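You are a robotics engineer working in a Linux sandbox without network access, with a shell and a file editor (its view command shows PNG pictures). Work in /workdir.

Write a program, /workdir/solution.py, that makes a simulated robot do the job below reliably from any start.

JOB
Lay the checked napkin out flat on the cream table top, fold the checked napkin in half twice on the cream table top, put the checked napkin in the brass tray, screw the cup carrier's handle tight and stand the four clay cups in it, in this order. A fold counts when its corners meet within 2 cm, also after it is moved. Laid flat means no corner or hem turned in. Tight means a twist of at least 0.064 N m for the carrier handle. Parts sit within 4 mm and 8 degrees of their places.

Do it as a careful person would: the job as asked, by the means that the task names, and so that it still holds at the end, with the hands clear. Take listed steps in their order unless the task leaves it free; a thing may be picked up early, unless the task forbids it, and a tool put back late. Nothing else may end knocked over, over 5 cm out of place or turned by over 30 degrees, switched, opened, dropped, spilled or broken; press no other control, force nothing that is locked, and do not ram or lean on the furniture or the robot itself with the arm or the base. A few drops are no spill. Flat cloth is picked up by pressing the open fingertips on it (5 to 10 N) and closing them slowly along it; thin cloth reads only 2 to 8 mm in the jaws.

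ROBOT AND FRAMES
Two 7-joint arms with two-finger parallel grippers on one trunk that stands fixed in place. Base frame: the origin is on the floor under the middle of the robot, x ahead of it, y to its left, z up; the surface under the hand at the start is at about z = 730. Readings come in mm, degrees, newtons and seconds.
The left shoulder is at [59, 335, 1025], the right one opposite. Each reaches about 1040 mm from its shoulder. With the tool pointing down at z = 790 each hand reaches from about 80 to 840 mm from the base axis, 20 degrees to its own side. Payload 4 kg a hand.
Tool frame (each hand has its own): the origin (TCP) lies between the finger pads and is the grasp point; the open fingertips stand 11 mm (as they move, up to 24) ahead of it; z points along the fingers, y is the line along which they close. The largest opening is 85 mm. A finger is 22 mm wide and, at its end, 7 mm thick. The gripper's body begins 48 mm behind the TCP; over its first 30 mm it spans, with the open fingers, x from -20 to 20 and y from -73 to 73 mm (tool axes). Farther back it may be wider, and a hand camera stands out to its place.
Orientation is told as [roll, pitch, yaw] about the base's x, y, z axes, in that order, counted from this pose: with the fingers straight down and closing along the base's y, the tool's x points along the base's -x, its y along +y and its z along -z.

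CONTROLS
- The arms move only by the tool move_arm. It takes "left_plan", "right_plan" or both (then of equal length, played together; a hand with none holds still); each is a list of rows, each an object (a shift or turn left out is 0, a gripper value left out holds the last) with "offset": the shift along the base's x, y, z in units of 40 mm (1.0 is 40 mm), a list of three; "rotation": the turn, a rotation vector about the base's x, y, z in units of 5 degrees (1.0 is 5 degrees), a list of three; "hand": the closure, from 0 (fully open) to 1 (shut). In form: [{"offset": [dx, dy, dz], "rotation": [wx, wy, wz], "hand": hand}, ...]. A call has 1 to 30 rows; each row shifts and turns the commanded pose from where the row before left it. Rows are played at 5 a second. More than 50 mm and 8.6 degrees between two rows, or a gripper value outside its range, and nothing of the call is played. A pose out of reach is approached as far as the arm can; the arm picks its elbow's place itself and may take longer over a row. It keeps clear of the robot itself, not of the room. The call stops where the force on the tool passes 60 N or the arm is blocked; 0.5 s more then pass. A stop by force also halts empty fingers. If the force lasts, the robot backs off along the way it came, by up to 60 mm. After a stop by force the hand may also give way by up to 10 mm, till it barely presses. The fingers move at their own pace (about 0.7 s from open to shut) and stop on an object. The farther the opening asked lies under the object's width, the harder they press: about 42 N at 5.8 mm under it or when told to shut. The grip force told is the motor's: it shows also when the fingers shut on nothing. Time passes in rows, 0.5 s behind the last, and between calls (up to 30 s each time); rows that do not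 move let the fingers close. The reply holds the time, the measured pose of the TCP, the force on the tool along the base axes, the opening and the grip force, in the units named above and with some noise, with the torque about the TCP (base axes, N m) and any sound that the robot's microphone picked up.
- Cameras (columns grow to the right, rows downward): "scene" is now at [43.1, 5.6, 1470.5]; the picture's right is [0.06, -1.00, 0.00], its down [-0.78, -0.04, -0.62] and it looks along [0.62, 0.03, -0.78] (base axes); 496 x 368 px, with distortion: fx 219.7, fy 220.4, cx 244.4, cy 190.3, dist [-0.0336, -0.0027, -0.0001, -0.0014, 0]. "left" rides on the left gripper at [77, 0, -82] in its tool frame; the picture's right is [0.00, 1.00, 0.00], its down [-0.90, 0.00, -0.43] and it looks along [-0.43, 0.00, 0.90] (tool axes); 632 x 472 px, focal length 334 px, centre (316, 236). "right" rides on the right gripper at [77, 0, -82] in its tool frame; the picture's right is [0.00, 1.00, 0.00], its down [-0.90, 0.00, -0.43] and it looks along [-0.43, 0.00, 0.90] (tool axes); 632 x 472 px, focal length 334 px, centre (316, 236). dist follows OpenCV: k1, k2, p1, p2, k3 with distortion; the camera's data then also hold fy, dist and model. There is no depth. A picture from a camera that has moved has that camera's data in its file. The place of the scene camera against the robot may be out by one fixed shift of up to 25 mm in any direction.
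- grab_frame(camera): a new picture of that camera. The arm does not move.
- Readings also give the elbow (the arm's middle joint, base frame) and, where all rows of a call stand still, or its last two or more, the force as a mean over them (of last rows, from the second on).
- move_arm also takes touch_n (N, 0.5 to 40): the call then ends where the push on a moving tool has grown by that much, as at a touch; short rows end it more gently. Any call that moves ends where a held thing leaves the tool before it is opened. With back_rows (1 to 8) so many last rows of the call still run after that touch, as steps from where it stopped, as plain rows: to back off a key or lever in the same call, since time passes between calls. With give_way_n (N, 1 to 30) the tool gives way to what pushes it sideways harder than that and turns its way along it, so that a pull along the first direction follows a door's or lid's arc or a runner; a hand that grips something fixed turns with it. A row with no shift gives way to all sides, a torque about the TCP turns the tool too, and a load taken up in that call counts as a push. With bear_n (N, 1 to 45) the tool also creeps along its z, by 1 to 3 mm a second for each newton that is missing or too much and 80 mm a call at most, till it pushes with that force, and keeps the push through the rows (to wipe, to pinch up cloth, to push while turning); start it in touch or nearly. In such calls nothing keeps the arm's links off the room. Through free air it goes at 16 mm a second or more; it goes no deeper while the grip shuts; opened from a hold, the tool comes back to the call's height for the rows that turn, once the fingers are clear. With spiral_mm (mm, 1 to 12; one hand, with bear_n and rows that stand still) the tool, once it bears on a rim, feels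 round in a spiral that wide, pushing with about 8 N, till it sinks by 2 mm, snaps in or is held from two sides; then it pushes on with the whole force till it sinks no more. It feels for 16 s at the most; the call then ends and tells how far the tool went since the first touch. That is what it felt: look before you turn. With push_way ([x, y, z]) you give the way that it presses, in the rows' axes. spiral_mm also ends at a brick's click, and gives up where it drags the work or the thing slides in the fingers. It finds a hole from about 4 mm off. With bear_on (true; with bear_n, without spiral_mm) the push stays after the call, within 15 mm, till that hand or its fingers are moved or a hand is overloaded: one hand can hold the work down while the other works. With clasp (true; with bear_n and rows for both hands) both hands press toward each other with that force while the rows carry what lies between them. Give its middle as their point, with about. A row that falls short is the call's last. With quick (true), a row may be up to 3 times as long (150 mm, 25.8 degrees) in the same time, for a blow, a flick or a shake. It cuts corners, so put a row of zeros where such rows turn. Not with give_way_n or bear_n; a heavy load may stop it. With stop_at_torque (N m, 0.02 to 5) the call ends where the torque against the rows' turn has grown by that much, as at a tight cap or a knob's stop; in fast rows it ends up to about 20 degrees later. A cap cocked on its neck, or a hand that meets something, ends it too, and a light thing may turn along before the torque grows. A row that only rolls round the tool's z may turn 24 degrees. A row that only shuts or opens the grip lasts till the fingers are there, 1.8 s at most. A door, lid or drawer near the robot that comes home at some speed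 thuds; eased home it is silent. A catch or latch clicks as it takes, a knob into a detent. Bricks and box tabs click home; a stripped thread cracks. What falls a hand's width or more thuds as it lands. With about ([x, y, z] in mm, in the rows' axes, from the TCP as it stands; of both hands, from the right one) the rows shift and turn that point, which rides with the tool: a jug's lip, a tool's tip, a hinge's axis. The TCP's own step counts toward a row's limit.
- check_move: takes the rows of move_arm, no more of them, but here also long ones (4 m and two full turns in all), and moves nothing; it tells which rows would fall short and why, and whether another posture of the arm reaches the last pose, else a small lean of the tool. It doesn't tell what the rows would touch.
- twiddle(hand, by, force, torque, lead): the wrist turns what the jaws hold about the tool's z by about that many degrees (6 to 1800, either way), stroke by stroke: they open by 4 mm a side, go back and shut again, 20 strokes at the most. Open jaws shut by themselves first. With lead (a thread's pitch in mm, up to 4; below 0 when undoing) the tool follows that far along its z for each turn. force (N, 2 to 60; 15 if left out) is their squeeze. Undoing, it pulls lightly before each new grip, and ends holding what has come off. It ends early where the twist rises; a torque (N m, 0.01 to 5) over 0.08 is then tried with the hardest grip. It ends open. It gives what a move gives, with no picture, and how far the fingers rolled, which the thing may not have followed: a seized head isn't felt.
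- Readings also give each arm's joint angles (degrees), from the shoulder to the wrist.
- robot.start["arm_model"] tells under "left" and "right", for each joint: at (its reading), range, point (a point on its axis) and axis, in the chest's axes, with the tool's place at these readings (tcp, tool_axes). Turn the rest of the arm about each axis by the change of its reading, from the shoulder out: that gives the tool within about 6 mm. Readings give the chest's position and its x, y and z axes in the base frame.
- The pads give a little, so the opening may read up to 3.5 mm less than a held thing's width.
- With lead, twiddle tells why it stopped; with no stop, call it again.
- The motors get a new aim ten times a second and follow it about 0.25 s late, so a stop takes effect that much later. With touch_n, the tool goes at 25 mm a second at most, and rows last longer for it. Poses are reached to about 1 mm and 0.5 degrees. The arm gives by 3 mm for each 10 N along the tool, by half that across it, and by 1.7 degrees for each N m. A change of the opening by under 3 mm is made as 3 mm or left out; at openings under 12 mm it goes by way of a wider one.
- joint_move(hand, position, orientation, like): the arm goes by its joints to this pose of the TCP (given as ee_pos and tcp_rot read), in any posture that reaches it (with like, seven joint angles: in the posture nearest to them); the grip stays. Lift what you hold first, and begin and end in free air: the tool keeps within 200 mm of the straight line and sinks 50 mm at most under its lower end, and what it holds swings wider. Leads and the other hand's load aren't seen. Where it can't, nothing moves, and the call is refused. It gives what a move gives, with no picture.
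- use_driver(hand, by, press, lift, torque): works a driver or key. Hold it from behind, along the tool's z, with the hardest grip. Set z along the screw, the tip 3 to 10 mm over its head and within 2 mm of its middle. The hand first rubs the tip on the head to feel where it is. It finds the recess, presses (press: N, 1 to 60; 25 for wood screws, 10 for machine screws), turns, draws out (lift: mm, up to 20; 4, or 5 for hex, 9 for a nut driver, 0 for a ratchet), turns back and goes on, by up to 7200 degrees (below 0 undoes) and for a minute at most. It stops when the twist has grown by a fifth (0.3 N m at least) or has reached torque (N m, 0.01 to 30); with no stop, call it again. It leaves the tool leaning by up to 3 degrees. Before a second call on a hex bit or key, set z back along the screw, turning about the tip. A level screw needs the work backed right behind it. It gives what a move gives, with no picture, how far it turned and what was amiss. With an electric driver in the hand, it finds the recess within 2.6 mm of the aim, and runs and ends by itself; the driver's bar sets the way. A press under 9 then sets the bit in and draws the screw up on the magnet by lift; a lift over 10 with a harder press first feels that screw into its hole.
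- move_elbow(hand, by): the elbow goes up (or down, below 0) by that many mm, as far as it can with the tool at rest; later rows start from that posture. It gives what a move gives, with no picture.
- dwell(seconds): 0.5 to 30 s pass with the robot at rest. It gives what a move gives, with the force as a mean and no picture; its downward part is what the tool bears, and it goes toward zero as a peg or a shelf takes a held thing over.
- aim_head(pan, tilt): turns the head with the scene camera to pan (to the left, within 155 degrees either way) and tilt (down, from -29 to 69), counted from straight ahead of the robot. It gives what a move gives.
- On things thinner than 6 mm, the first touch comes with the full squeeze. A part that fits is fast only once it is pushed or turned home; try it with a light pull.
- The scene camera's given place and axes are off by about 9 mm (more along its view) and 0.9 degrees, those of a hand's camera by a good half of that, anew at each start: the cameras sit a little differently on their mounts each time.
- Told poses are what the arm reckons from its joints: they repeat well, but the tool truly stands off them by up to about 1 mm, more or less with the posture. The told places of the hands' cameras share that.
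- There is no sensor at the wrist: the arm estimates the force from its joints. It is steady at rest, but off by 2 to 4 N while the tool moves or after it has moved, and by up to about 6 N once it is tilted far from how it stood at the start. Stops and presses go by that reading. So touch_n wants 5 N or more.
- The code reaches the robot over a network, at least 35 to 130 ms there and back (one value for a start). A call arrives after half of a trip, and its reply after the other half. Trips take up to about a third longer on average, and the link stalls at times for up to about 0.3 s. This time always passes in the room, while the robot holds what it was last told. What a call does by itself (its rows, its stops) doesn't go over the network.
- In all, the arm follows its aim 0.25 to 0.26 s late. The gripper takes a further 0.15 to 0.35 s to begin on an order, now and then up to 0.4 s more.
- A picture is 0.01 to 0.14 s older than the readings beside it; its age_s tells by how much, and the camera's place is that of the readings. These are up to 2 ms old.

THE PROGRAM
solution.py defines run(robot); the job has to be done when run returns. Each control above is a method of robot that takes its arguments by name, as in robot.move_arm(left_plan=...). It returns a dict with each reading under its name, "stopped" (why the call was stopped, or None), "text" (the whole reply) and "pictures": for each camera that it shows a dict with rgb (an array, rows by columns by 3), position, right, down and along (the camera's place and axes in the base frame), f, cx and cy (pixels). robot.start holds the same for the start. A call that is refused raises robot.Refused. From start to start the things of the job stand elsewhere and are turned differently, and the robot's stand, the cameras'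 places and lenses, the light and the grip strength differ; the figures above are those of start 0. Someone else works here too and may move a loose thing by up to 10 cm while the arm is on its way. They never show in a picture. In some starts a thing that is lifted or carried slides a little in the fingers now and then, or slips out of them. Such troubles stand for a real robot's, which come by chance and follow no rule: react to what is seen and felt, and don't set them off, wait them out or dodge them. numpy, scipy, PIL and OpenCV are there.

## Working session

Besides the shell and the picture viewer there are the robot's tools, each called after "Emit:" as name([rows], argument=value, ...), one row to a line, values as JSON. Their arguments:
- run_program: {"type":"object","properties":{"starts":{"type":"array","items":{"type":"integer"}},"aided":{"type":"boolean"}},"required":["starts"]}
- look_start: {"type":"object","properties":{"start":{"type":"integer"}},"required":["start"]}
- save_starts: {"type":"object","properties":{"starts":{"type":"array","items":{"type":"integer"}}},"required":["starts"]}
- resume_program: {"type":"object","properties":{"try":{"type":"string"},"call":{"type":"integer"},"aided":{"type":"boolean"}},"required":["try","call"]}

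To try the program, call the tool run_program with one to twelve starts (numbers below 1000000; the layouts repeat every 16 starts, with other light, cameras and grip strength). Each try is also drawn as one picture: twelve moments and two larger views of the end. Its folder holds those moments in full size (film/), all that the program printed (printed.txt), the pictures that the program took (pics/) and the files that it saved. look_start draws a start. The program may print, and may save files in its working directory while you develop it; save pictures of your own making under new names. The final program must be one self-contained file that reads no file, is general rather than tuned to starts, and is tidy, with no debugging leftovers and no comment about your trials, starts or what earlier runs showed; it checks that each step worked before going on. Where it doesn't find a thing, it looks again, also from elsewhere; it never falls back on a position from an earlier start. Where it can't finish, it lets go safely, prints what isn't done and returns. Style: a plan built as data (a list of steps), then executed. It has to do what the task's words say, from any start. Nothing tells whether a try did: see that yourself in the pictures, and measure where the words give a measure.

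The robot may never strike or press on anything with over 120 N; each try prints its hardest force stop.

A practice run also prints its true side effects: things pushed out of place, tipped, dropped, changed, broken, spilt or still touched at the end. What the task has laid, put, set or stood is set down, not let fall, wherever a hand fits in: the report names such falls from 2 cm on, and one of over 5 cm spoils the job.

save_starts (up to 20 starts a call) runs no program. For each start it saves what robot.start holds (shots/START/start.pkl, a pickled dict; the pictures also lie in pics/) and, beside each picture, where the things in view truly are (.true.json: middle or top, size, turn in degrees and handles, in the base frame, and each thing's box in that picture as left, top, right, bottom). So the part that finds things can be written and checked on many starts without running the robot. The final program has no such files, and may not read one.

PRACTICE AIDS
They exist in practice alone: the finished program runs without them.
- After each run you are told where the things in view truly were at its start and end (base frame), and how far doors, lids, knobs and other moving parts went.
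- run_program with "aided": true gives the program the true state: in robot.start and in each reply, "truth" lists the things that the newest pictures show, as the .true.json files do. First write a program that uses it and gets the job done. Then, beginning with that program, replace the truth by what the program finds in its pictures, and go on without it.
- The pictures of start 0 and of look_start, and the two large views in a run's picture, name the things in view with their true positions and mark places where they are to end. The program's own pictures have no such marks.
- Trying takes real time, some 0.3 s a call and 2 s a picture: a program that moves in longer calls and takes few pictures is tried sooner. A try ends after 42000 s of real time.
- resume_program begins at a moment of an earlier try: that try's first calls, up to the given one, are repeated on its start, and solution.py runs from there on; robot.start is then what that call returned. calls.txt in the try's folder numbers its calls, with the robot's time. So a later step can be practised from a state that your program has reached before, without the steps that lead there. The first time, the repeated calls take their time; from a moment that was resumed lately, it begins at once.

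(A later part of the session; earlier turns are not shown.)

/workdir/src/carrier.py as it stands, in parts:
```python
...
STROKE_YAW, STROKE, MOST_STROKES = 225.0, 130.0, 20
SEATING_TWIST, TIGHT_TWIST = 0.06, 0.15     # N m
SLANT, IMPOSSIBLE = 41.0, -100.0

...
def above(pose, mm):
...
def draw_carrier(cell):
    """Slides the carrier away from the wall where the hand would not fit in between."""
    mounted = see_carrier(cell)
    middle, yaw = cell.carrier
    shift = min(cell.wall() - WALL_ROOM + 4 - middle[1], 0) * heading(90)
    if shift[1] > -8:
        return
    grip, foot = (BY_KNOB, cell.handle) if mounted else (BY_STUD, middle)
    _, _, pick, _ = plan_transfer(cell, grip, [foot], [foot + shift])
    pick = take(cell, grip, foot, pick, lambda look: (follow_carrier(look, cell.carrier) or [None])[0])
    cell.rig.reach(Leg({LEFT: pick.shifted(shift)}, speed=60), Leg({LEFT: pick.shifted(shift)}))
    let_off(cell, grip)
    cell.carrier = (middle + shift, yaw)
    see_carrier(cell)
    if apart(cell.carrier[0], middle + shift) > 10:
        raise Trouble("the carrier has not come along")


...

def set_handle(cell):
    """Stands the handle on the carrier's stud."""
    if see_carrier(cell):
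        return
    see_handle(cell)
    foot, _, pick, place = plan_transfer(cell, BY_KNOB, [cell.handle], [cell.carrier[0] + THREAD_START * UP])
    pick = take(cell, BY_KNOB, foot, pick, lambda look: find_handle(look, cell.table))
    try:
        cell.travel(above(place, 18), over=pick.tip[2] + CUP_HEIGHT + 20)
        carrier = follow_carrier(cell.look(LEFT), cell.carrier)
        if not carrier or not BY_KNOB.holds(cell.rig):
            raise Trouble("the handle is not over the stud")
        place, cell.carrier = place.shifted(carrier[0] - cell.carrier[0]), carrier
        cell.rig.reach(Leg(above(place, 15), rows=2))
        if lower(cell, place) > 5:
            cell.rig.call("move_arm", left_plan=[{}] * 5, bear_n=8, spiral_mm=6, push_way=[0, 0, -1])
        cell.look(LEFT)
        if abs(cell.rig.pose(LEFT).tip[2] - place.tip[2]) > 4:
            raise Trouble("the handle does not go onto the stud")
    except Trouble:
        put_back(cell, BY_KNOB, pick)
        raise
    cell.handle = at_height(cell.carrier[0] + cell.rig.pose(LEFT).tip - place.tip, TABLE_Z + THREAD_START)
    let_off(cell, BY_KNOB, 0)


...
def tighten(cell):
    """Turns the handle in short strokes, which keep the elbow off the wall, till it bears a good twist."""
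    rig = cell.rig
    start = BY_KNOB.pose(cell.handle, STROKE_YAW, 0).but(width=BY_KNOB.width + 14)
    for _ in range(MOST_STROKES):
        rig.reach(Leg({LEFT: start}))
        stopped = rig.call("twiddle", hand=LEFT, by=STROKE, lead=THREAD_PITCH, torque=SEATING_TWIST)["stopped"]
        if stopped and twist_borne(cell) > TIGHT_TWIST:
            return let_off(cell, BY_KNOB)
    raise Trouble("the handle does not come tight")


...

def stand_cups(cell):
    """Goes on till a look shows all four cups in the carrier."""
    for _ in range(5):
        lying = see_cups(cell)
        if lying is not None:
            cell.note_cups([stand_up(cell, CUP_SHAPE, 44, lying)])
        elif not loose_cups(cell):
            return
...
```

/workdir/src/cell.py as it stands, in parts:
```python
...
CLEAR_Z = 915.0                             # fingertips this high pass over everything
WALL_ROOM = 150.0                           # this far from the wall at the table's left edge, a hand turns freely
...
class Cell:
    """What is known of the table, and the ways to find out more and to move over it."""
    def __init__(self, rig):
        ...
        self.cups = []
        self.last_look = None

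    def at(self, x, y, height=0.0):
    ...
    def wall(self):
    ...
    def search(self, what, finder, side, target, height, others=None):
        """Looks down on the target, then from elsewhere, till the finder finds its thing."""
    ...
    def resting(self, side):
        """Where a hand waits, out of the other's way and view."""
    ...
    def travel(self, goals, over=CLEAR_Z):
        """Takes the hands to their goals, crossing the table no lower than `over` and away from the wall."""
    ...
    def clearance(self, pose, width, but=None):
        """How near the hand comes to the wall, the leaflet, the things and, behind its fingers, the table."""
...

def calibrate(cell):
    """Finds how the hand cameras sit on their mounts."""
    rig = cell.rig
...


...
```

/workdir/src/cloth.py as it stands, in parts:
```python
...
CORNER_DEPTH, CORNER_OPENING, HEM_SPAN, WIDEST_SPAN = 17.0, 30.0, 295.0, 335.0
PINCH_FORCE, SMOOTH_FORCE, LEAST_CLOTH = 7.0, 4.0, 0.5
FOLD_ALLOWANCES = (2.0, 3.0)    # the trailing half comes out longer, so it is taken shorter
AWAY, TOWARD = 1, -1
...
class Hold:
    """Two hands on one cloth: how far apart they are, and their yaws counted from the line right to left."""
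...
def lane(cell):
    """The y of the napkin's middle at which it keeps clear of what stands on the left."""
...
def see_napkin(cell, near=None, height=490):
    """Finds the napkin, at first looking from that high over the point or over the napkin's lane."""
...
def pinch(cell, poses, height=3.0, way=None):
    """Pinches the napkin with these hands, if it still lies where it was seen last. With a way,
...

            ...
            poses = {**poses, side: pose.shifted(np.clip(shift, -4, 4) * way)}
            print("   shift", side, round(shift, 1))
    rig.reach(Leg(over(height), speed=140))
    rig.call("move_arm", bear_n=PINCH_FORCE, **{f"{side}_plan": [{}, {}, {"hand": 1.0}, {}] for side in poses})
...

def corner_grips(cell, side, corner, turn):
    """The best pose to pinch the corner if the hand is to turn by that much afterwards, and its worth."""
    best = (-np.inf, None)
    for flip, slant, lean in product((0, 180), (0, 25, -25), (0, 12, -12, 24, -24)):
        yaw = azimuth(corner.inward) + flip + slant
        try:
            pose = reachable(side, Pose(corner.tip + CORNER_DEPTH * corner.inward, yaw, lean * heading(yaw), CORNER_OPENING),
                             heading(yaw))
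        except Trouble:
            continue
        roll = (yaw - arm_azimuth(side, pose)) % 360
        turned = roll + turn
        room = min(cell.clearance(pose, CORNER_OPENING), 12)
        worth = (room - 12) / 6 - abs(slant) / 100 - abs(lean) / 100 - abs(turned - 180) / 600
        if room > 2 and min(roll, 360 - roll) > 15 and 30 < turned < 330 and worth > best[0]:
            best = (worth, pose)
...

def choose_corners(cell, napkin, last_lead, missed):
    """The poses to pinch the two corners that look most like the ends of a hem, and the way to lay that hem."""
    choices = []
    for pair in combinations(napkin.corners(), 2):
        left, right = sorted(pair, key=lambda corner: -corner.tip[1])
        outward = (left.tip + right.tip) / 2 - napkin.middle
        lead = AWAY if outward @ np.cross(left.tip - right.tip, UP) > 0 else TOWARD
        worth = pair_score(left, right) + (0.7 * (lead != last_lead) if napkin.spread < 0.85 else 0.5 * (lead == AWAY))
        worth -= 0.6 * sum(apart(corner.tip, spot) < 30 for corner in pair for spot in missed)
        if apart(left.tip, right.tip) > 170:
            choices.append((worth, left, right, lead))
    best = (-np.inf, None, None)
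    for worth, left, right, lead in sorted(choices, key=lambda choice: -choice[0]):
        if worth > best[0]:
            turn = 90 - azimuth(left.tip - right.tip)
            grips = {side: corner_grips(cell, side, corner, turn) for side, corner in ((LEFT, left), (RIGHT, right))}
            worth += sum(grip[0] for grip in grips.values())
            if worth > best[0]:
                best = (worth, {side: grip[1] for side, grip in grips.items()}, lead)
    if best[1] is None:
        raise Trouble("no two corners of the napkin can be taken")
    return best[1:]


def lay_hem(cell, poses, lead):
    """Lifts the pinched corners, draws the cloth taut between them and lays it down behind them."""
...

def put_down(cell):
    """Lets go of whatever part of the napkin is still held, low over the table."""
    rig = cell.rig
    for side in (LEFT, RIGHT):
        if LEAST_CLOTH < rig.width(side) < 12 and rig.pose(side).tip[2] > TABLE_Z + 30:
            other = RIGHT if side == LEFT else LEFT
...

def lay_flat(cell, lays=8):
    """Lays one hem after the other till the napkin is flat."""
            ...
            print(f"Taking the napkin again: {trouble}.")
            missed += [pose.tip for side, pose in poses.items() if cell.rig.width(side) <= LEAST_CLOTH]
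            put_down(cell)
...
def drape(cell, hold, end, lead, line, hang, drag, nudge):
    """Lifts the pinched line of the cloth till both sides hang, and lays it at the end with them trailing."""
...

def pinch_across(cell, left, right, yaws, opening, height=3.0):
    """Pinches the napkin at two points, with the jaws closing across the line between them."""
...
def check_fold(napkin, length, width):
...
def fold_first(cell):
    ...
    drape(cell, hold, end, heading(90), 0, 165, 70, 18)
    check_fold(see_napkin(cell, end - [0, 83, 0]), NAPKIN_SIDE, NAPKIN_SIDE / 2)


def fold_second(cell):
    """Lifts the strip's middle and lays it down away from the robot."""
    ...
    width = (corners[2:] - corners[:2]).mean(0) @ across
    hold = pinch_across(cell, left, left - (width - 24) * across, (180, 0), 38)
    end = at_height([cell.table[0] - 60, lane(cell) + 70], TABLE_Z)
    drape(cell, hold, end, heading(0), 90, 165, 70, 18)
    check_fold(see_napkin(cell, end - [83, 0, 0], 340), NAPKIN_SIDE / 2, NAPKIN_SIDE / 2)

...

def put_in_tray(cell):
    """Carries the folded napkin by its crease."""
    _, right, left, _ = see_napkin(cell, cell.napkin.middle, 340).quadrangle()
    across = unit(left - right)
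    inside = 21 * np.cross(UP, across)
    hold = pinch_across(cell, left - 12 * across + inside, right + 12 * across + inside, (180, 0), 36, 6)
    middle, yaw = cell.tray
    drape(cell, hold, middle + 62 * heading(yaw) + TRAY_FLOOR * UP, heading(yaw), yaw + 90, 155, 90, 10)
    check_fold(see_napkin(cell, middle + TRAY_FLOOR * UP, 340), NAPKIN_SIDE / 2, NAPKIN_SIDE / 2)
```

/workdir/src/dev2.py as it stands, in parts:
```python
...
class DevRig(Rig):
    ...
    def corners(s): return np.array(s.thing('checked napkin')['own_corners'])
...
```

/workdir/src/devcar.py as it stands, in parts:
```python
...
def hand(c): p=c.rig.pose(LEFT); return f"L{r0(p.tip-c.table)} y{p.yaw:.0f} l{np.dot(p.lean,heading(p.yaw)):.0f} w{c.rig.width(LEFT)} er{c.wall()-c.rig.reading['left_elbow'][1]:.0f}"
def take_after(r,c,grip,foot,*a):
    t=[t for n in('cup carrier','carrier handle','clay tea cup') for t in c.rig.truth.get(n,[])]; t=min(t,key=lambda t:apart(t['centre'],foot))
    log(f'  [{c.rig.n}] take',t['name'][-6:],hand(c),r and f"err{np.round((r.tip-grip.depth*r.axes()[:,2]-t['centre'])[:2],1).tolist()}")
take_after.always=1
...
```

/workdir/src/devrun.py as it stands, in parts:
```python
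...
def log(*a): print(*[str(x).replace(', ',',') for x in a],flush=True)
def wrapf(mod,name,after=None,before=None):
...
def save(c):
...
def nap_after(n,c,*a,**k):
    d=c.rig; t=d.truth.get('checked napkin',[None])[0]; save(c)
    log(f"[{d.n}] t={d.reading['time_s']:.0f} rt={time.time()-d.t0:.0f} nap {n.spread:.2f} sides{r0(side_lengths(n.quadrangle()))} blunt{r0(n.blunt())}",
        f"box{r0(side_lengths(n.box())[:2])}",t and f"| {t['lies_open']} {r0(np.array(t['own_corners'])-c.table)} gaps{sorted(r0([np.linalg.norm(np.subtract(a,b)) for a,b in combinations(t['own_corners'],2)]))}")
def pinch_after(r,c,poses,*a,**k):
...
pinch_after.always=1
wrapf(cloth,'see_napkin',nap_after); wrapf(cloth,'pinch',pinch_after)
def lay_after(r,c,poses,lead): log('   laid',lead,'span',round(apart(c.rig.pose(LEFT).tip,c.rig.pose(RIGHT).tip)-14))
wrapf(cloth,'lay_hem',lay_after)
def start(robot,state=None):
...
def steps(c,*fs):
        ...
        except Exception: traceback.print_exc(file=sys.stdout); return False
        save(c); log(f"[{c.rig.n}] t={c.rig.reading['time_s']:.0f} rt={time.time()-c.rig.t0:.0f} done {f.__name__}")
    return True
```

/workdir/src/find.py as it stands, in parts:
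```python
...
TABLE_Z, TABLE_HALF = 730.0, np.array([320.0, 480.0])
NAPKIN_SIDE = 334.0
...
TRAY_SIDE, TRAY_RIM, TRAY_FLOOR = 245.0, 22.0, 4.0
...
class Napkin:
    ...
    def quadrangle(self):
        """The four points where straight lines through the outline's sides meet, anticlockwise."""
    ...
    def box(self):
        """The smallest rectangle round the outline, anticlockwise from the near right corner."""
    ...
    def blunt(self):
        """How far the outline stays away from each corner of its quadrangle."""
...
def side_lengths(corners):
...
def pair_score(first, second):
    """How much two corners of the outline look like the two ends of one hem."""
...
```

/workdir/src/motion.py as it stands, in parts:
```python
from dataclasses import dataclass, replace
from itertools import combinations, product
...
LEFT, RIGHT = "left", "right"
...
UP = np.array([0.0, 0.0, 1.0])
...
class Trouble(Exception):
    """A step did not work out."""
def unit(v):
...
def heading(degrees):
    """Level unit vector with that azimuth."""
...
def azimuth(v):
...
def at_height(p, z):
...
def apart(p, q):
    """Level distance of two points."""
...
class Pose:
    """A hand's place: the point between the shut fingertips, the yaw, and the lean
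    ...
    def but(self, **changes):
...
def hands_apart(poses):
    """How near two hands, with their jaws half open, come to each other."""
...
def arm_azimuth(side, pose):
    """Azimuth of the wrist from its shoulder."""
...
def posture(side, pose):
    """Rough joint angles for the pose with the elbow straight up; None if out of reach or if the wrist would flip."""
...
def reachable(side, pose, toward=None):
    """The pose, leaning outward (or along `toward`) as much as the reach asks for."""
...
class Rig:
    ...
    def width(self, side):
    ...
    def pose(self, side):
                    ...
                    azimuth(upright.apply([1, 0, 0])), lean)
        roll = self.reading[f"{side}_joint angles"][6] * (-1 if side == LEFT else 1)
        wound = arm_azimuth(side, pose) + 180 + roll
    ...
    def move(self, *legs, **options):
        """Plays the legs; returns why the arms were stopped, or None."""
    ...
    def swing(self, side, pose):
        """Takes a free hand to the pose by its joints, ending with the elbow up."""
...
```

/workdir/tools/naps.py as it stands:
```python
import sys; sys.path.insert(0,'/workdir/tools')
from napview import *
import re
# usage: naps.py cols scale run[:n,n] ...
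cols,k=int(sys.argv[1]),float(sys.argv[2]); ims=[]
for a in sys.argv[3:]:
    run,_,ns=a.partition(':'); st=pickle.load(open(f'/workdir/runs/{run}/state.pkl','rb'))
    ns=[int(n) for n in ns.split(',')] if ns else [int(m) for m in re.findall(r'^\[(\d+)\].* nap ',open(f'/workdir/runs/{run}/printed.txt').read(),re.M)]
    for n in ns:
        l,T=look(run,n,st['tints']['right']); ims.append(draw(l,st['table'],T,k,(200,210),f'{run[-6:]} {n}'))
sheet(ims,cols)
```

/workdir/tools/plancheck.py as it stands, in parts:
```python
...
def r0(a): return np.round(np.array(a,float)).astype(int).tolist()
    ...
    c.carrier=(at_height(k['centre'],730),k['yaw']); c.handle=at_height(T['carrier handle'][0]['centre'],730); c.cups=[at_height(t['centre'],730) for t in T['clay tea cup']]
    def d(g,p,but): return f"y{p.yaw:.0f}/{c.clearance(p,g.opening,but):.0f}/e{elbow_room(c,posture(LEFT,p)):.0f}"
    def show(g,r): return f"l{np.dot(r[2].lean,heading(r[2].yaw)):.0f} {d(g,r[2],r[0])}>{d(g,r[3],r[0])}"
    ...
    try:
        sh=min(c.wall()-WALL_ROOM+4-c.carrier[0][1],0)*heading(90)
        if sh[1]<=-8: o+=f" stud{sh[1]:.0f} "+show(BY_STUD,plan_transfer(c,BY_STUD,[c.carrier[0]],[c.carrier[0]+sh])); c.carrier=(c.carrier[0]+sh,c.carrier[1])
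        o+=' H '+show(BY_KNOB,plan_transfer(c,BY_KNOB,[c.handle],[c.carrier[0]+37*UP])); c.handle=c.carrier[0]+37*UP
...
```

```bash
cd /workdir; python3 - <<'E'
import re
def sub(path,a,b,n=1):
    s=open(path).read(); assert s.count(a)>=1,(path,a); open(path,'w').write(s.replace(a,b,n))
def subf(path,name,new):
    s=open(path).read(); r=re.compile(r'^def '+name+r'\(.*?(?=^def |^@|^class |\Z)',re.S|re.M); assert r.search(s),name
    last=r.search(s).end()==len(s)
    open(path,'w').write(r.sub(lambda m:new.strip('\n')+('\n' if last else '\n\n\n'),s,1))
open('/workdir/tools/ed.py','w').write('''import re
def sub(path,a,b,n=1):
    s=open(path).read(); assert s.count(a)>=1,(path,a); open(path,'w').write(s.replace(a,b,n))
def subf(path,name,new):
    s=open(path).read(); r=re.compile(r'^def '+name+r'\\(.*?(?=^def |^@|^class |\\Z)',re.S|re.M); assert r.search(s),name
    last=r.search(s).end()==len(s)
    open(path,'w').write(r.sub(lambda m:(new.strip('\\n')+('\\n' if last else '\\n\\n\\n')) if new else '',s,1))
''')
c='src/cloth.py'
sub(c,'''            print("   shift", side, round(shift, 1))\n''','')
subf(c,'holds','''
def has_cloth(rig, side):
    return LEAST_CLOTH < rig.width(side) < MOST_CLOTH


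def holds(rig):
    return has_cloth(rig, LEFT) and has_cloth(rig, RIGHT)
''')
sub(c,'PINCH_FORCE, SMOOTH_FORCE, LEAST_CLOTH = 7.0, 4.0, 0.5','PINCH_FORCE, SMOOTH_FORCE, LEAST_CLOTH, MOST_CLOTH = 7.0, 4.0, 0.5, 16.0')
subf(c,'corner_grips','''
def corner_grips(cell, side, corner, turn):
    """The poses to pinch the corner if the hand is to turn by that much afterwards, each after its worth."""
    grips = []
    for flip, slant, lean in product((0, 180), (0, 25, -25), (0, 12, -12, 24, -24)):
        yaw = azimuth(corner.inward) + flip + slant
        with suppress(Trouble):
            pose = reachable(side, Pose(corner.tip + CORNER_DEPTH * corner.inward, yaw, lean * heading(yaw), CORNER_OPENING),
                             heading(yaw))
            roll = (yaw - arm_azimuth(side, pose)) % 360
            room = min(cell.clearance(pose, CORNER_OPENING), 12)
            if room > 2 and 15 < roll < 345 and 30 < roll + turn < 330:
                grips.append(((room - 12) / 6 - abs(slant) / 100 - abs(lean) / 100 - abs(roll + turn - 180) / 600, pose))
    return grips
''')
subf(c,'choose_corners','''
def choose_corners(cell, napkin, last_lead, missed):
    """The poses to pinch the two corners that look most like the ends of a hem, and the way to lay that hem."""
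    choices = []
    for pair in combinations(napkin.corners(), 2):
        left, right = sorted(pair, key=lambda corner: -corner.tip[1])
        outward = (left.tip + right.tip) / 2 - napkin.middle
        lead = AWAY if outward @ np.cross(left.tip - right.tip, UP) > 0 else TOWARD
        worth = pair_score(left, right) + (0.7 * (lead != last_lead) if napkin.spread < 0.85 else 0.5 * (lead == AWAY))
        worth -= 0.6 * sum(apart(corner.tip, spot) < 30 for corner in pair for spot in missed)
        if apart(left.tip, right.tip) > 170:
            choices.append((worth, left, right, lead))
    best, chosen = -np.inf, None
    for worth, left, right, lead in sorted(choices, key=lambda choice: -choice[0]):
        if worth < best:
            break
        turn = 90 - azimuth(left.tip - right.tip)
        for first, second in product(corner_grips(cell, LEFT, left, turn), corner_grips(cell, RIGHT, right, turn)):
            poses = {LEFT: first[1], RIGHT: second[1]}
            if worth + first[0] + second[0] > best and hands_apart(poses) > 30:
                best, chosen = worth + first[0] + second[0], (poses, lead)
    if not chosen:
        raise Trouble("no two corners of the napkin can be taken")
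    return chosen
''')
sub(c,'if LEAST_CLOTH < rig.width(side) < 12 and rig.pose','if has_cloth(rig, side) and rig.pose')
sub(c,'if cell.rig.width(side) <= LEAST_CLOTH]','if not has_cloth(cell.rig, side)]')
subf(c,'pinch_across','''
def pinch_across(cell, left, right, yaws, opening, lean=0.0):
    """Pinches the napkin at two points, with the jaws closing across the line between them.
    With a lean, the finger nearer to the robot comes down last."""
    hold, line = Hold(apart(left, right), yaws), azimuth(left - right)
    poses = hold.poses((left + right) / 2, line, opening)
    if lean:
        pinch(cell, {side: pose.but(lean=lean * heading(line + 90)) for side, pose in poses.items()}, 6)
    else:
        pinch(cell, poses, way=heading(line - 90))
    return hold
''')
sub(c,'left - (width - 24) * across, (180, 0), 38)','left - (width - 24) * across, (180, 0), 24)')
subf(c,'put_in_tray','''
def put_in_tray(cell):
    """Carries the folded napkin by its crease."""
    _, right, left, _ = see_napkin(cell, cell.napkin.middle, 340).quadrangle()
    across = unit(left - right)
    inside = 4 * np.cross(UP, across)
    hold = pinch_across(cell, left - 13 * across + inside, right + 15 * across + inside, (180, 0), 30, 16)
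    middle, yaw = cell.tray
    drape(cell, hold, middle + 70 * heading(yaw) + TRAY_FLOOR * UP, heading(yaw), yaw + 90, 160, 70, 10)
    check_fold(see_napkin(cell, middle + TRAY_FLOOR * UP, 340), NAPKIN_SIDE / 2, NAPKIN_SIDE / 2)
''')
sub('src/motion.py','from dataclasses import','from contextlib import suppress\nfrom dataclasses import')
k='src/carrier.py'
sub(k,'''    """Slides the carrier away from the wall where the hand would not fit in between."""''','''    """Slides the carrier a little where the wall or the arm's own shoulder would be too near for the hand."""''')
sub(k,'''    shift = min(cell.wall() - WALL_ROOM + 4 - middle[1], 0) * heading(90)
    if shift[1] > -8:''','''    shift = np.clip(middle, [NEAREST_CARRIER, -np.inf, 0], [np.inf, cell.wall() - WALL_ROOM + 4, np.inf]) - middle
    if np.linalg.norm(shift) < 8:''')
sub(k,'SLANT, IMPOSSIBLE = 41.0, -100.0','NEAREST_CARRIER, SLANT, IMPOSSIBLE = 366.0, 41.0, -100.0')
p='tools/plancheck.py'
sub(p,'/e{elbow_room(c,posture(LEFT,p)):.0f}','')
sub(p,"sh=min(c.wall()-WALL_ROOM+4-c.carrier[0][1],0)*heading(90)\n        if sh[1]<=-8: o+=f\" stud{sh[1]:.0f} \"","m=c.carrier[0]; sh=np.clip(m,[NEAREST_CARRIER,-np.inf,0],[np.inf,c.wall()-WALL_ROOM+4,np.inf])-m; o+=f' C{r0(m[:2])}'\n        if np.linalg.norm(sh)>=8: o+=f\" stud{r0(sh[:2])} \"")
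E
python3 tools/plancheck.py
```

```text
0 T[720, 10] C[507, 379] stud[0, -35] l0 y190/42>y180/19 H l0 y180/57>y180/77 | l-6 y190/22>y180/13 | l12 y170/23>y180/13 | l-6 y160/75>y270/13 | l18 y180/48>y140/16 7s
1 T[670, 10] C[465, 384] stud[0, -40] l0 y190/37>y180/14 H l0 y160/69>y180/77 | l-6 y210/16>y190/13 | l12 y170/49>y190/13 | l-6 y170/51>y190/10 | l18 y100/14>y190/9 9s
2 T[670, 110] C[478, 336] H l0 y170/74>y180/115 | l-6 y180/60>y170/11 | l12 y130/17>y160/13 | l6 y140/15>y170/10 | l18 y130/14>y290/14 7s
3 T[670, 10] C[458, 289] H l0 y170/75>y170/115 | l-6 y180/43>y190/13 | l12 y130/21>y190/14 | l-6 y180/62>y100/13 | l18 y110/18>y220/12 7s
4 T[620, 10] C[406, 249] H l0 y170/60>y170/116 | l-6 y180/19>y170/13 | l12 y170/73>y170/13 | l-6 y190/25>y260/13 | l18 y120/23>y130/16 7s
5 T[670, 10] C[472, 278] H l0 y170/60>y170/116 | l-6 y160/71>y180/13 | l12 y170/15>y180/13 | l-6 y180/48>y180/10 | l18 y120/14>y220/16 7s
6 T[620, 60] C[456, 259] H l0 y180/50>y170/115 | l-6 y170/25>y190/13 | l12 y190/24>y190/13 | l-6 y180/57>y100/13 | l18 y200/20>y230/16 7s
7 T[570, 60] C[359, 347] H l0 y170/53>y180/116 | l-6 y170/32>y150/12 | l12 y140/17>y160/13 | l24 y90/17>y200/18 | l0 y190/46>y170/6 7s
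8 T[620, 110] C[416, 447] H l0 y180/39>y200/71 | l12 y190/18>y160/14 | l-6 y170/67>y250/13 | l-6 y190/37>y160/10 | l18 y140/20>y120/16 7s
9 T[620, 10] C[439, 369] stud[0, -25] l0 y190/52>y180/29 H l0 y170/50>y180/77 | l-6 y150/75>y180/12 | l6 y180/34>y180/12 | l-6 y170/58>y180/10 | l18 y130/19>y140/16 8s
10 T[720, 110] C[520, 447] H l0 y180/44>y190/72 | l-6 y200/17>y190/13 | l12 y170/58>y190/13 | l-6 y190/48>y190/10 | l18 y90/15>y190/9 7s
11 T[670, 10] C[461, 318] H l0 y170/61>y180/103 | l-6 y180/42>y180/13 | l12 y160/49>y180/14 | l-6 y170/62>y180/10 | l6 y140/15>y180/10 7s
12 T[670, 10] C[454, 344] H l0 y170/47>y180/77 | l12 y150/73>y180/14 | l-6 y190/30>y180/12 | l-6 y180/23>y180/10 | l18 y130/20>y140/16 7s
13 T[670, 10] C[438, 325] H l0 y170/58>y180/96 | l-12 y160/16>y210/15 | l6 y170/16>y210/12 | l18 y140/19>y170/16 | l-6 y180/49>y210/10 7s
14 T[720, 110] C[528, 394] H l0 y180/60>y190/116 | l-12 y180/51>y160/16 | l6 y190/24>y160/12 | l12 y60/19>y250/13 | l18 y90/18>y200/15 6s
15 T[670, 60] C[445, 386] H l0 y180/63>y190/83 | l-6 y180/17>y180/12 | l12 y130/17>y180/13 | l-6 y170/75>y180/10 | l24 y100/19>y180/9 7s
```

```bash
cd /workdir; cat > src/job.py <<'E'
from carrier import *
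from cloth import *

# --- The job ---


def let_go(cell):
    """Sets down what is still held, opens the hands and lifts them off the table."""
    rig = cell.rig
    if cell.table is None:
        return
    for side in (LEFT, RIGHT):
        with suppress(Trouble):
            if has_cloth(rig, side) and not cell.folded_away:
                put_down(cell, side)
            pose = rig.pose(side)
            if rig.reading[f"{side}_grasp_force"] > 3 and rig.width(side) > MOST_CLOTH:
                rig.move(Leg({side: pose.but(tip=at_height(pose.tip, TABLE_Z))}, speed=25), touch_n=5)
    with suppress(Trouble):
        free = {side: rig.pose(side).but(width=min(max(rig.width(side) + 12, 28), OPEN)) for side in (LEFT, RIGHT)}
        rig.move(Leg(free), Leg(free, rows=3), Leg({side: reachable(side, pose.but(
            tip=at_height(pose.tip, max(pose.tip[2], CLEAR_Z + 50)))) for side, pose in free.items()}))
    for side in (LEFT, RIGHT):
        if abs(rig.reading[f"{side}_joint angles"][2]) > 50 or rig.reading[f"{side}_joint angles"][5] < 0:
            with suppress(Trouble):
                rig.swing(side, cell.resting(side))


def clear_hands(cell):
    cell.travel({side: cell.resting(side) for side in (LEFT, RIGHT)})


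@dataclass(frozen=True)
class Step:
    """The action raises Trouble unless it finds its aim reached. After that, `resume` tells
    with which action to go on; without one, the same action is tried again."""
    aim: str
    action: callable
    tries: int = 4
    resume: callable = None


PLAN = [
    Step("find how the hand cameras sit", calibrate),
    Step("find the table and the things on it", survey),
    Step("make room for the napkin", park_tray),
    Step("lay the napkin out flat", lay_flat, 3),
    Step("fold the napkin in half", fold_first, 4, napkin_needs),
    Step("fold the napkin in half again", fold_second, 4, napkin_needs),
    Step("draw the tray up", fetch_tray),
    Step("put the napkin in the tray", put_in_tray, 4, napkin_needs),
    Step("slide the tray back to its place", return_tray),
    Step("make room round the carrier", draw_carrier),
    Step("stand the handle on the carrier's stud", set_handle, 6),
    Step("screw the handle tight", tighten, 4, lambda cell: set_handle),
    Step("stand the four cups in the carrier", stand_cups, 10),
    Step("take the hands clear", clear_hands),
]


def execute(cell, plan):
    actions = [step.action for step in plan]
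    failures, index, resume = [0] * len(plan), 0, None
    while index < len(plan):
        try:
            index, resume = actions.index(resume(cell)) if resume else index, None
            plan[index].action(cell)
            index += 1
        except (Trouble, ValueError, cv2.error) as trouble:
            print(f"Could not {plan[index].aim}: {trouble}.")
            let_go(cell)
            failures[index] += 1
            resume = plan[index].resume
            if failures[index] == plan[index].tries:
                print("Not done: " + "; ".join(step.aim for step in plan[index:-1]) + ".")
                return
    print("The job is done.")


def run(robot):
    execute(Cell(Rig(robot)), PLAN)
E
python3 - <<'E'
import sys; sys.path.insert(0,'/workdir/tools')
from ed import *
c='src/cloth.py'
subf(c,'put_down','''
def put_down(cell, side):
    """Lets go with the other hand, and lays out what hangs from this one."""
    rig, other = cell.rig, RIGHT if side == LEFT else LEFT
    if rig.pose(side).tip[2] > TABLE_Z + 40:
        spot = at_height([cell.table[0], lane(cell) + (100 if side == LEFT else -60)], TABLE_Z + 10)
        rig.move(Leg({other: rig.pose(other).but(width=30)}, rows=4))
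        rig.move(Leg({other: cell.resting(other), side: reachable(side, Pose(spot + [-250, 0, 250], 180))}),
                 Leg({side: reachable(side, Pose(spot, 180))}, speed=180))


def drop_hold(cell):
    """Lets go of the napkin, low over the table."""
    for side in (LEFT, RIGHT):
        if has_cloth(cell.rig, side):
            put_down(cell, side)
    cell.rig.move(Leg({side: cell.rig.pose(side).but(width=32) for side in (LEFT, RIGHT)}, rows=4))
''')
sub(c,'            put_down(cell)\n','            drop_hold(cell)\n')
subf(c,'check_fold','''
def is_folded(napkin, folds):
    """Whether the outline is that of the napkin after so many folds."""
    sides = side_lengths(napkin.box())[:2] - np.array([2 / folds, 1]) * NAPKIN_SIDE / 2
    return np.abs(sides).max() < 20 and napkin.spread > 0.85 / 2 ** folds


def check_fold(cell, folds, near, height):
    if not is_folded(see_napkin(cell, near, height), folds):
        raise Trouble("its edges do not meet")
    cell.folds = folds
''')
sub(c,'check_fold(see_napkin(cell, end - [0, 83, 0]), NAPKIN_SIDE, NAPKIN_SIDE / 2)','check_fold(cell, 1, end - [0, 83, 0], 490)')
sub(c,'check_fold(see_napkin(cell, end - [83, 0, 0], 340), NAPKIN_SIDE / 2, NAPKIN_SIDE / 2)','check_fold(cell, 2, end - [83, 0, 0], 340)')
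sub(c,'''    check_fold(see_napkin(cell, middle + TRAY_FLOOR * UP, 340), NAPKIN_SIDE / 2, NAPKIN_SIDE / 2)
''','''    check_fold(cell, 2, middle + TRAY_FLOOR * UP, 340)
    cell.folded_away = True


def napkin_needs(cell):
    """The action that the napkin calls for as it lies now."""
    if cell.folds and is_folded(see_napkin(cell), cell.folds):
        return fold_second if cell.folds == 1 else fetch_tray
    cell.folds = 0
    return park_tray
''')
sub('src/cell.py','''        self.last_look = None
''','''        self.folds, self.folded_away = 0, False
        self.last_look = None
''')
E
cat > tools/build.py <<'E'
"""Concatenates the modules into one self-contained file."""
import re,sys
MODS=['motion','sight','find','cell','cloth','carrier','job']
DOC=open('/workdir/src/header.txt').read()
body=[]
for m in MODS:
    s=open(f'/workdir/src/{m}.py').read()
    body.append(re.sub(r'^(from \S+ import .*|import .*)\n','',s,flags=re.M).strip('\n'))
out=DOC+'\n'+'\n\n\n'.join(body)+'\n'
path=sys.argv[1] if len(sys.argv)>1 else '/workdir/solution.py'
open(path,'w').write(out); compile(out,path,'exec')
names=re.findall(r'^(?:def|class) (\w+)',out,re.M); assert len(names)==len(set(names)),[n for n in names if names.count(n)>1]
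print(path,len(out.split('\n')),'lines')
E
cat > src/header.txt <<'E'
"""Folds the napkin into the tray, screws the carrier's handle on and stands the four cups in the carrier.

All places come from the hand cameras. The napkin is laid flat hem by hem with both hands, and folded by
lifting its middle line and laying it down with both halves trailing. PLAN, at the end, lists the steps.
"""
from contextlib import suppress
from dataclasses import dataclass, replace
from itertools import combinations, product

import cv2
import numpy as np
from scipy.ndimage import gaussian_filter1d, minimum_filter1d
from scipy.optimize import least_squares, linear_sum_assignment
from scipy.spatial.transform import Rotation
E
cat > src/devjob.py <<'E'
"""Runs the plan with logging (aided)."""
from devcar import *
import job
def nap_after(n,c,*a,**k):
    d=c.rig; t=d.truth.get('checked napkin',[None])[0]; save(c)
    o=f"[{d.n}] nap {n.spread:.2f} s{r0(side_lengths(n.quadrangle()))} b{r0(n.blunt())}"
    if t:
        k=np.array(t['own_corners']); D=lambda i,j:round(np.linalg.norm(k[i]-k[j])); g=sorted(D(i,j) for i,j in combinations(range(4),2))
        if g[-1]<70: o+=f" | GAP {g[-1]} {[[i]+r0(k[i]-[*k.mean(0)[:2],730]) for i in np.argsort(k[:,2]).tolist()]}"
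        elif g[1]<40:
            f=sorted(range(4),key=lambda i:-k[i,0]); up=lambda p:sorted(p,key=lambda i:k[i,2]); a,b=up(f[:2]),up(f[2:])
            o+=f" | top-bot far{a}{r0(k[a[1]]-k[a[0]])} near{b}{r0(k[b[1]]-k[b[0]])} len {D(a[0],b[0])}/{D(a[1],b[1])}"
        elif t['lies_open']>.9: o+=f" | {t['lies_open']} diag {D(0,2)}/{D(1,3)} {r0(k-c.table)}"
        else: o+=f" | {t['lies_open']}"
    log(o)
import devrun
devrun.NAP=nap_after
def logged(f):
    def g(c):
        f(c); save(c); log(f"[{c.rig.n}] t={c.rig.reading['time_s']:.0f} rt={time.time()-c.rig.t0:.0f} done {f.__name__}") if f.__name__ in LOUD else None
    return g
LOUD={'survey','lay_flat','fold_second','put_in_tray','set_handle','tighten','stand_cups'}
def go(c,first='calibrate',last='clear_hands',skip=()):
    names=[s.action.__name__ for s in job.PLAN]
    plan=[s for s in job.PLAN[:names.index(last)+1] if s.action.__name__ not in skip]
    W={s.action:logged(s.action) for s in plan}; begun=[False]
    def gate(f):
        def g(c):
            begun[0]|=f.__name__==first
            if begun[0]: W[f](c)
        return g
    G={f:gate(f) for f in W}
    job.execute(c,[replace(s,action=G[s.action],resume=s.resume and (lambda c,r=s.resume:G[r(c)])) for s in plan])
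    log('elbow room',round(c.wall()-c.rig.maxelbow))
E
python3 - <<'E'
import sys; sys.path.insert(0,'/workdir/tools')
from ed import *
sub('src/devrun.py',"wrapf(cloth,'see_napkin',nap_after)","NAP=nap_after\nwrapf(cloth,'see_napkin',lambda *a,**k:NAP(*a,**k))")
sub('src/devrun.py',"def lay_after(r,c,poses,lead): log('   laid',lead,'span',round(apart(c.rig.pose(LEFT).tip,c.rig.pose(RIGHT).tip)-14))","def lay_after(r,c,poses,lead): log('   laid',lead,round(apart(c.rig.pose(LEFT).tip,c.rig.pose(RIGHT).tip)-14))")
sub('src/devcar.py',"""def take_after(r,c,grip,foot,*a):
""","""def take_after(r,c,grip,foot,*a):
    if not c.rig.truth: return
""")
E
python3 tools/build.py /tmp/sol.py; python3 -m pyflakes /tmp/sol.py 2>&1 | head
cat > solution.py <<'E'
import sys; sys.path.insert(0,'/workdir/src')
from devjob import *
def run(robot):
    go(start(robot))
E
python3 -c "import solution"
```

```text
/tmp/sol.py 1563 lines
python3.13: No module named pyflakes
```

```bash
cd /workdir; python3 - <<'E'
import sys; sys.path.insert(0,'/workdir/tools')
from ed import *
sub('src/carrier.py','''    for _ in range(MOST_STROKES):
''','''    if apart(rig.pose(LEFT).tip, start.tip) > 10:
        cell.travel(above(start, 50))
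    for _ in range(MOST_STROKES):
''')
E
python3 -c "import solution"
```

```text
(no output)
```

Emit:
run_program(starts=[119,16], aided=true)

```text
start 119: the program ran to its end; ended at 754 s after 283 calls; force stops 0; side effects: none; picture: runs/041_start119/film.png
truly, at the start (base frame, mm): checked napkin middle [562.0, 74.0, 745.0], its own corners [[593.0, 188.0, 731.0], [521.0, 92.0, 730.0], [551.0, -58.0, 731.0], [628.0, 104.0, 731.0]], 20% lying open; cream table top top [570.0, 60.0, 730.0], turned -90.0 degrees; tea tray top [485.0, -260.0, 734.0], turned -94.0 degrees; cup carrier middle [359.0, 347.0, 753.0], turned -115.0 degrees; clay tea cup middle [578.0, 462.0, 762.0], turned 7.0 degrees; clay tea cup middle [513.0, 384.0, 762.0], turned -90.0 degrees; clay tea cup middle [532.0, 265.0, 762.0], turned -126.0 degrees; clay tea cup middle [452.0, 502.0, 762.0], turned 1.0 degrees; carrier handle middle [610.0, 270.0, 793.0], turned -100.0 degrees; carrier leaflet middle [758.0, 295.0, 863.0], turned -95.0 degrees; brass tray middle [485.0, -260.0, 741.0], turned -94.0 degrees
truly, at the end (base frame, mm): checked napkin middle [485.0, -54.0, 735.0], its own corners [[567.0, -186.0, 731.0], [592.0, 22.0, 741.0], [299.0, 34.0, 738.0], [374.0, -212.0, 740.0]], 63% lying open; cream table top top [570.0, 60.0, 730.0], turned -90.0 degrees; tea tray top [754.0, -285.0, 734.0], turned -90.0 degrees; cup carrier middle [359.0, 347.0, 753.0], turned -115.0 degrees; clay tea cup middle [578.0, 462.0, 762.0], turned 7.0 degrees; clay tea cup middle [513.0, 384.0, 762.0], turned -90.0 degrees; clay tea cup middle [532.0, 265.0, 762.0], turned -126.0 degrees; clay tea cup middle [452.0, 502.0, 762.0], turned 1.0 degrees;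 carrier handle middle [610.0, 270.0, 793.0], turned -100.0 degrees; carrier leaflet middle [758.0, 295.0, 863.0], turned -95.0 degrees; microwave door middle [528.0, -654.0, 1051.0], turned to 0.0 degrees (shut 0.0, open 100.0)
truly, parts that move: microwave door turns from 0 (shut) to 100 (open) degrees: 0 at the start, 0 to 0 on the way, 0 at the end; microwave turntable turns from 0 (shut) to 90 (open) degrees: 0 at the start, 0 to 0 on the way, 0 at the end
 l0 w2.3 f32 r[-29,-254] y269 l0 w4.3 f8
Taking the napkin again: [291.0, -160.0, 734.0] is out of the right hand's reach.
[127] nap 0.25 s[225,181,153,175] b[17,8,0,28] | 0.25
   pinch l[40,-20] y156 l0 w2.3 f32 r[-204,-33] y214 l0 w2.0 f12
   laid 1 297
[138] nap 0.77 s[265,302,295,319] b[2,3,2,22] | 0.78
   pinch l[32,-256] y345 l9 w2.6 f5 r[-203,-294] y49 l0 w2.6 f6
   laid 1 235
[149] nap 0.82 s[311,272,311,324] b[19,4,12,3] | 0.83
   pinch l[-256,67] y300 l0 w2.3 f5 r[35,11] y206 l0 w3.3 f5
   laid 1 296
[159] nap 0.80 s[256,316,320,308] b[0,3,2,21] | 0.81
   pinch l[34,30] y226 l0 w2.6 f5 r[33,-269] y160 l12 w2.6 f7
   laid 1 295
[169] nap 0.79 s[261,309,318,309] b[1,0,0,21] | 0.8
   pinch l[34,34] y230 l0 w2.6 f3 r[38,-260] y153 l24 w3.6 f6
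   laid 1 297
[180] nap 0.78 s[254,307,323,311] b[2,3,0,20] | 0.79
   pinch l[44,32] y230 l0 w2.0 f32 r[35,-262] y152 l24 w2.3 f32
   laid 1 298
[191] nap 0.78 s[249,306,326,309] b[2,4,1,20] | 0.78
Could not lay the napkin out flat: the napkin does not lie flat.
[195] nap 0.78 s[249,307,327,309] b[2,4,2,20] | 0.78
   pinch l[39,36] y232 l0 w2.6 f6 r[42,-261] y147 l24 w2.3 f32
   laid 1 296
[205] nap 0.71 s[250,300,315,271] b[4,3,3,18] | 0.72
   pinch l[36,37] y233 l0 w2.6 f6 r[37,-251] y168 l12 w4.0 f11
   laid 1 296
[216] nap 0.72 s[246,306,321,269] b[4,0,1,17] | 0.72
   pinch l[40,36] y231 l0 w2.3 f8 r[35,-249] y171 l12 w2.6 f32
   laid 1 299
[227] nap 0.70 s[242,302,315,268] b[2,1,2,17] | 0.71
   pinch l[37,34] y234 l0 w2.0 f32 r[34,-261] y140 l24 w3.6 f11
   laid 1 294
[237] nap 0.68 s[232,297,316,267] b[1,0,2,16] | 0.69
   pinch l[42,26] y234 l0 w2.6 f7 r[41,-265] y149 l24 w2.6 f32
   laid 1 297
[248] nap 0.66 s[222,292,319,275] b[8,4,3,19] | 0.68
   pinch l[40,36] y233 l0 w2.3 f32 r[27,-236] y152 l0 w3.6 f31
   laid 1 279
[259] nap 0.67 s[220,299,321,269] b[4,3,2,20] | 0.68
   pinch l[48,-274] y346 l24 w2.6 f32 r[-152,-314] y81 l12 w2.6 f8
   laid 1 208
[270] nap 0.61 s[262,204,290,293] b[19,2,2,3] | 0.62
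   pinch l[27,-4] y237 l0 w5.9 f15 r[39,-216] y159 l0 w3.3 f11
   laid 1 218
[281] nap 0.63 s[256,217,300,290] b[19,5,2,1] | 0.63
Could not lay the napkin out flat: the napkin does not lie flat.
Not done: lay the napkin out flat; fold the napkin in half; fold the napkin in half again; draw the tray up; put the napkin in the tray; slide the tray back to its place; make room round the carrier; stand the handle on the carrier's stud; screw the handle tight; stand the four cups in the carrier.
elbow room 148

start 16: the program ran to its end; ended at 216 s after 112 calls; force stops 0; side effects: none; picture: runs/041_start16/film.png
truly, at the start (base frame, mm): checked napkin middle [735.0, -15.0, 744.0], its own corners [[762.0, 96.0, 731.0], [695.0, 3.0, 730.0], [736.0, -142.0, 731.0], [808.0, 0.0, 731.0]], 18% lying open; cream table top top [720.0, 10.0, 730.0], turned -90.0 degrees; tea tray top [664.0, -310.0, 734.0], turned -96.0 degrees; cup carrier middle [507.0, 379.0, 753.0], turned -86.0 degrees; clay tea cup middle [649.0, 368.0, 762.0], turned -130.0 degrees; clay tea cup middle [615.0, 230.0, 762.0], turned 62.0 degrees; clay tea cup middle [718.0, 151.0, 762.0], turned 53.0 degrees; clay tea cup middle [741.0, 395.0, 762.0], turned -174.0 degrees; carrier handle middle [739.0, 288.0, 793.0], turned -99.0 degrees; brass tray middle [664.0, -310.0, 741.0], turned -96.0 degrees; carrier leaflet middle [921.0, 254.0, 863.0], turned -89.0 degrees
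truly, at the end (base frame, mm): checked napkin middle [565.0, -3.0, 736.0], its own corners [[498.0, -105.0, 731.0], [506.0, 18.0, 730.0], [444.0, -33.0, 732.0], [512.0, -119.0, 737.0]], 33% lying open; cream table top top [720.0, 10.0, 730.0], turned -90.0 degrees; tea tray top [904.0, -336.0, 734.0], turned -90.0 degrees; cup carrier middle [507.0, 379.0, 753.0], turned -86.0 degrees; clay tea cup middle [649.0, 368.0, 762.0], turned -130.0 degrees; clay tea cup middle [615.0, 230.0, 762.0], turned 62.0 degrees; clay tea cup middle [774.0, 179.0, 762.0], turned 54.0 degrees; clay tea cup middle [741.0, 395.0, 762.0], turned -174.0 degrees; carrier handle middle [739.0, 288.0, 793.0], turned -99.0 degrees; carrier leaflet middle [921.0, 254.0, 863.0], turned -89.0 degrees
truly, parts that move: microwave turntable turns from 0 (shut) to 90 (open) degrees: 0 at the start, 0 to 0 on the way, 0 at the end; microwave door turns from 0 (shut) to 100 (open) degrees: 0 at the start, 0 to 0 on the way, 0 at the end
[6] t=20 rt=38 done survey
[14] nap 0.17 s[107,191,102,230] b[27,2,19,8] | 0.18
   pinch l[30,69] y229 l24 w2.8 f6 r[25,-133] y65 l1 w2.5 f14
   laid 1 326
[25] nap 0.50 s[146,350,204,307] b[9,4,0,2] | 0.5
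   pinch l[-132,-14] y145 l0 w1.6 f39 r[-71,-302] y241 l0 w2.8 f5
   laid -1 298
[36] nap 0.93 s[317,325,321,325] b[3,4,3,6] | 0.94 diag 470/448 [[23,64,7],[-303,36,1],[-292,-285,4],[30,-264,2]]
   pinch l[10,52] y225 l4 w1.6 f39 r[15,-247] y137 l0 w1.9 f4
   laid 1 294
[46] nap 0.95 s[323,326,321,332] b[5,2,1,5] | 0.96 diag 473/460 [[48,49,10],[-282,34,1],[-275,-296,4],[56,-278,2]]
[46] t=123 rt=605 done lay_flat
   pinch l[-113,35] y271 l0 w7.1 f17 r[-107,-276] y271 l0 w6.8 f21
[56] nap 0.48 s[332,162,334,163] b[3,7,2,1] | top-bot far[1,0][8,9,7] near[2,3][6,7,4] len 330/332
   pinch l[-127,-11] y271 l0 w1.6 f39 r[-125,-149] y91 l0 w1.6 f38
[65] nap 0.33 s[222,158,191,231] b[59,2,3,15] | 0.33
Could not fold the napkin in half again: its edges do not meet.
[68] nap 0.33 s[220,160,193,223] b[57,7,5,15] | 0.33
Could not make room for the napkin: the tray cannot be found.
Could not make room for the napkin: the tray cannot be found.
Could not make room for the napkin: the tray cannot be found.
Could not make room for the napkin: the tray cannot be found.
Not done: make room for the napkin; lay the napkin out flat; fold the napkin in half; fold the napkin in half again; draw the tray up; put the napkin in the tray; slide the tray back to its place; make room round the carrier; stand the handle on the carrier's stud; screw the handle tight; stand the four cups in the carrier.
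elbow room 171
```

```bash
cd /workdir; head -45 runs/041_start119/printed.txt | cut -c1-220; python3 tools/naps.py 6 0.62 041_start119; ls viz | head -30; cat tools/napview.py
```

```text
[6] t=20 rt=38 done survey
[14] nap 0.19 s[113,208,112,236] b[31,16,23,5] | 0.2
   pinch l[10,113] y226 l12 w2.3 f10 r[32,-98] y137 l0 w2.3 f6
   laid 1 328
[25] nap 0.53 s[228,397,236,240] b[57,24,4,52] | 0.54
   pinch l[32,65] y52 l0 w2.0 f32 r[-195,-114] y174 l0 w2.0 f4
  stopped: stopped in row 7 (right hand): the held thing left the tool; the commanded pose is now the measured one
  SLIP at [[399.0, 111.0, 1070.0], [398.0, -220.0, 1069.0]] 31
Taking the napkin again: the napkin has slipped out of a hand.
[36] nap 0.26 s[98,215,295,189] b[42,1,21,13] | 0.27
   pinch l[-193,101] y294 l0 w2.0 f32 r[17,-3] y202 l0 w2.0 f32
   laid 1 327
[47] nap 0.39 s[212,446,219,195] b[11,25,35,79] | 0.4
   pinch l[-125,-69] y170 l12 w1.7 f8 r[31,-280] y307 l24 w2.3 f6
Taking the napkin again: [291.0, -185.0, 734.0] is out of the right hand's reach.
[58] nap 0.22 s[187,178,220,104] b[8,8,5,27] | 0.22
   pinch l[-265,78] y138 l0 w2.3 f11 r[-20,-11] y6 l0 w2.6 f10
   laid 1 272
[69] nap 0.76 s[325,280,303,255] b[11,3,6,1] | 0.76
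   pinch l[31,26] y45 l0 w2.3 f33 r[-261,2] y136 l0 w2.6 f5
Taking the napkin again: [291.0, -202.0, 734.0] is out of the right hand's reach.
[80] nap 0.23 s[251,160,179,125] b[9,28,60,12] | 0.23
   pinch l[-99,70] y234 l0 w2.3 f32 r[-205,-40] y183 l0 w2.6 f6
  stopped: stopped in row 13 (left hand): the held thing left the tool; the commanded pose is now the measured one
  SLIP at [[398.0, 74.0, 1063.0], [398.0, -183.0, 1069.0]] 86
Taking the napkin again: the napkin has slipped out of a hand.
[91] nap 0.29 s[240,227,189,118] b[3,25,1,50] | 0.3
   pinch l[-241,-136] y143 l0 w2.3 f7 r[-131,-317] y231 l0 w2.6 f8
Taking the napkin again: [291.0, -184.0, 734.0] is out of the right hand's reach.
[102] nap 0.19 s[247,230,8,128] b[17,1,6,8] | top-bot far[3,0][203,-1,39] near[2,1][3,-51,16] len 27/207
Could not lay the napkin out flat: the napkin does not lie flat.
[105] nap 0.19 s[248,230,8,127] b[17,2,7,8] | top-bot far[3,0][203,-1,39] near[2,1][3,-51,16] len 27/207
   pinch l[7,4] y194 l0 w4.0 f12 r[-195,-54] y227 l0 w3.6 f8
   laid 1 218
[116] nap 0.37 s[36,228,436,299] b[8,5,6,31] | 0.39
   pinch l[-245,-259] y216 l0 w2.3 f32 r[-29,-254] y269 l0 w4.3 f8
Taking the napkin again: [291.0, -160.0, 734.0] is out of the right hand's reach.
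[127] nap 0.25 s[225,181,153,175] b[17,8,0,28] | 0.25
   pinch l[40,-20] y156 l0 w2.3 f32 r[-204,-33] y214 l0 w2.0 f12
   laid 1 297
[138] nap 0.77 s[265,302,295,319] b[2,3,2,22] | 0.78
   pinch l[32,-256] y345 l9 w2.6 f5 r[-203,-294] y49 l0 w2.6 f6
   laid 1 235
[149] nap 0.82 s[311,272,311,324] b[19,4,12,3] | 0.83
   pinch l[-256,67] y300 l0 w2.3 f5 r[35,11] y206 l0 w3.3 f5
a.png
b.png
mounts.pkl
naps.png
r1.png
r2.png
starts0.png
starts1.png
starts2.png
starts3.png
import sys; sys.path.insert(0,'/workdir/tools')
from testfind import *
def draw(l,tb,T,k=1.1,half=(190,230),tag=''):
    n=find_napkin(l,tb); c=n.middle if n else tb+[-120,-120,0]
    X,Y=np.meshgrid(np.arange(c[0]+half[0],c[0]-half[0],-1/k),np.arange(c[1]+half[1],c[1]-half[1],-1/k),indexing='ij')
    im=np.nan_to_num(sample(l.rgb,l.project(np.stack([X,Y,np.full_like(X,731)],-1))))
    im=(255*(im/255)**.8).astype('u1')[:int(2*half[0]*k),:int(2*half[1]*k),::-1].copy()
    q=lambda p:(int(round((c[1]+half[1]-p[1])*k)),int(round((c[0]+half[0]-p[0])*k)))
    nap=T.get('checked napkin',[None])[0]
    if nap:
        for i,p in enumerate(nap['own_corners']): cv2.circle(im,q(p),3,(255,255,0),1); cv2.putText(im,f'{i}:{p[2]-730:.0f}',np.add(q(p),(5,-5)),0,.45,(255,255,0))
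    if n:
        for p in n.outline[::4]: cv2.circle(im,q(p),0,(0,255,0),-1)
        cs=n.corners()
        for a in cs: cv2.line(im,q(a.tip),q(a.tip+20*a.inward),(0,255,255),1); cv2.putText(im,f'{a.angle:.0f}/{a.square:.1f}',np.add(q(a.tip-14*a.inward),(-22,5)),0,.35,(0,0,0))
        ps=sorted(combinations(cs,2),key=lambda p:-pair_score(*p))
        for j,(a,b) in enumerate(ps[:2]): cv2.line(im,q(a.tip),q(b.tip),(255,0,0),2-j); cv2.putText(im,f'{pair_score(a,b):.1f}',q((a.tip+b.tip)/2),0,.5,(255,255,255),2)
        tag+=f" {n.spread:.2f}/{nap and nap['lies_open']} {n.whole}"
    cv2.putText(im,tag,(4,16),0,.5,(0,0,0),2); return im
def sheet(ims,cols,out='/workdir/viz/a.png'):
    while len(ims)%cols: ims.append(ims[0]*0)
    cv2.imwrite(out,np.vstack([np.hstack(ims[i:i+cols]) for i in range(0,len(ims),cols)]))
if __name__=='__main__':
    ims=[]
    for s in range(96,104):
        run=f'025_start{s}'; R,T=look(run,4); l,T=look(run,7,R.table_tint); ims.append(draw(l,np.array(T['cream table top'][0]['top']),T,1.35,(120,170),str(s)))
    sheet(ims,4,'/workdir/viz/r1.png'); ims=[]
    for run,n in(('008_start3',14),('009_start3',13),('013_start3',11),('018_start3',9)):
        l,T=look(run,n); ims.append(draw(l,np.array([670,10,730]),T,1.0,(190,229.5),run))
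    sheet(ims,4,'/workdir/viz/r2.png')
```

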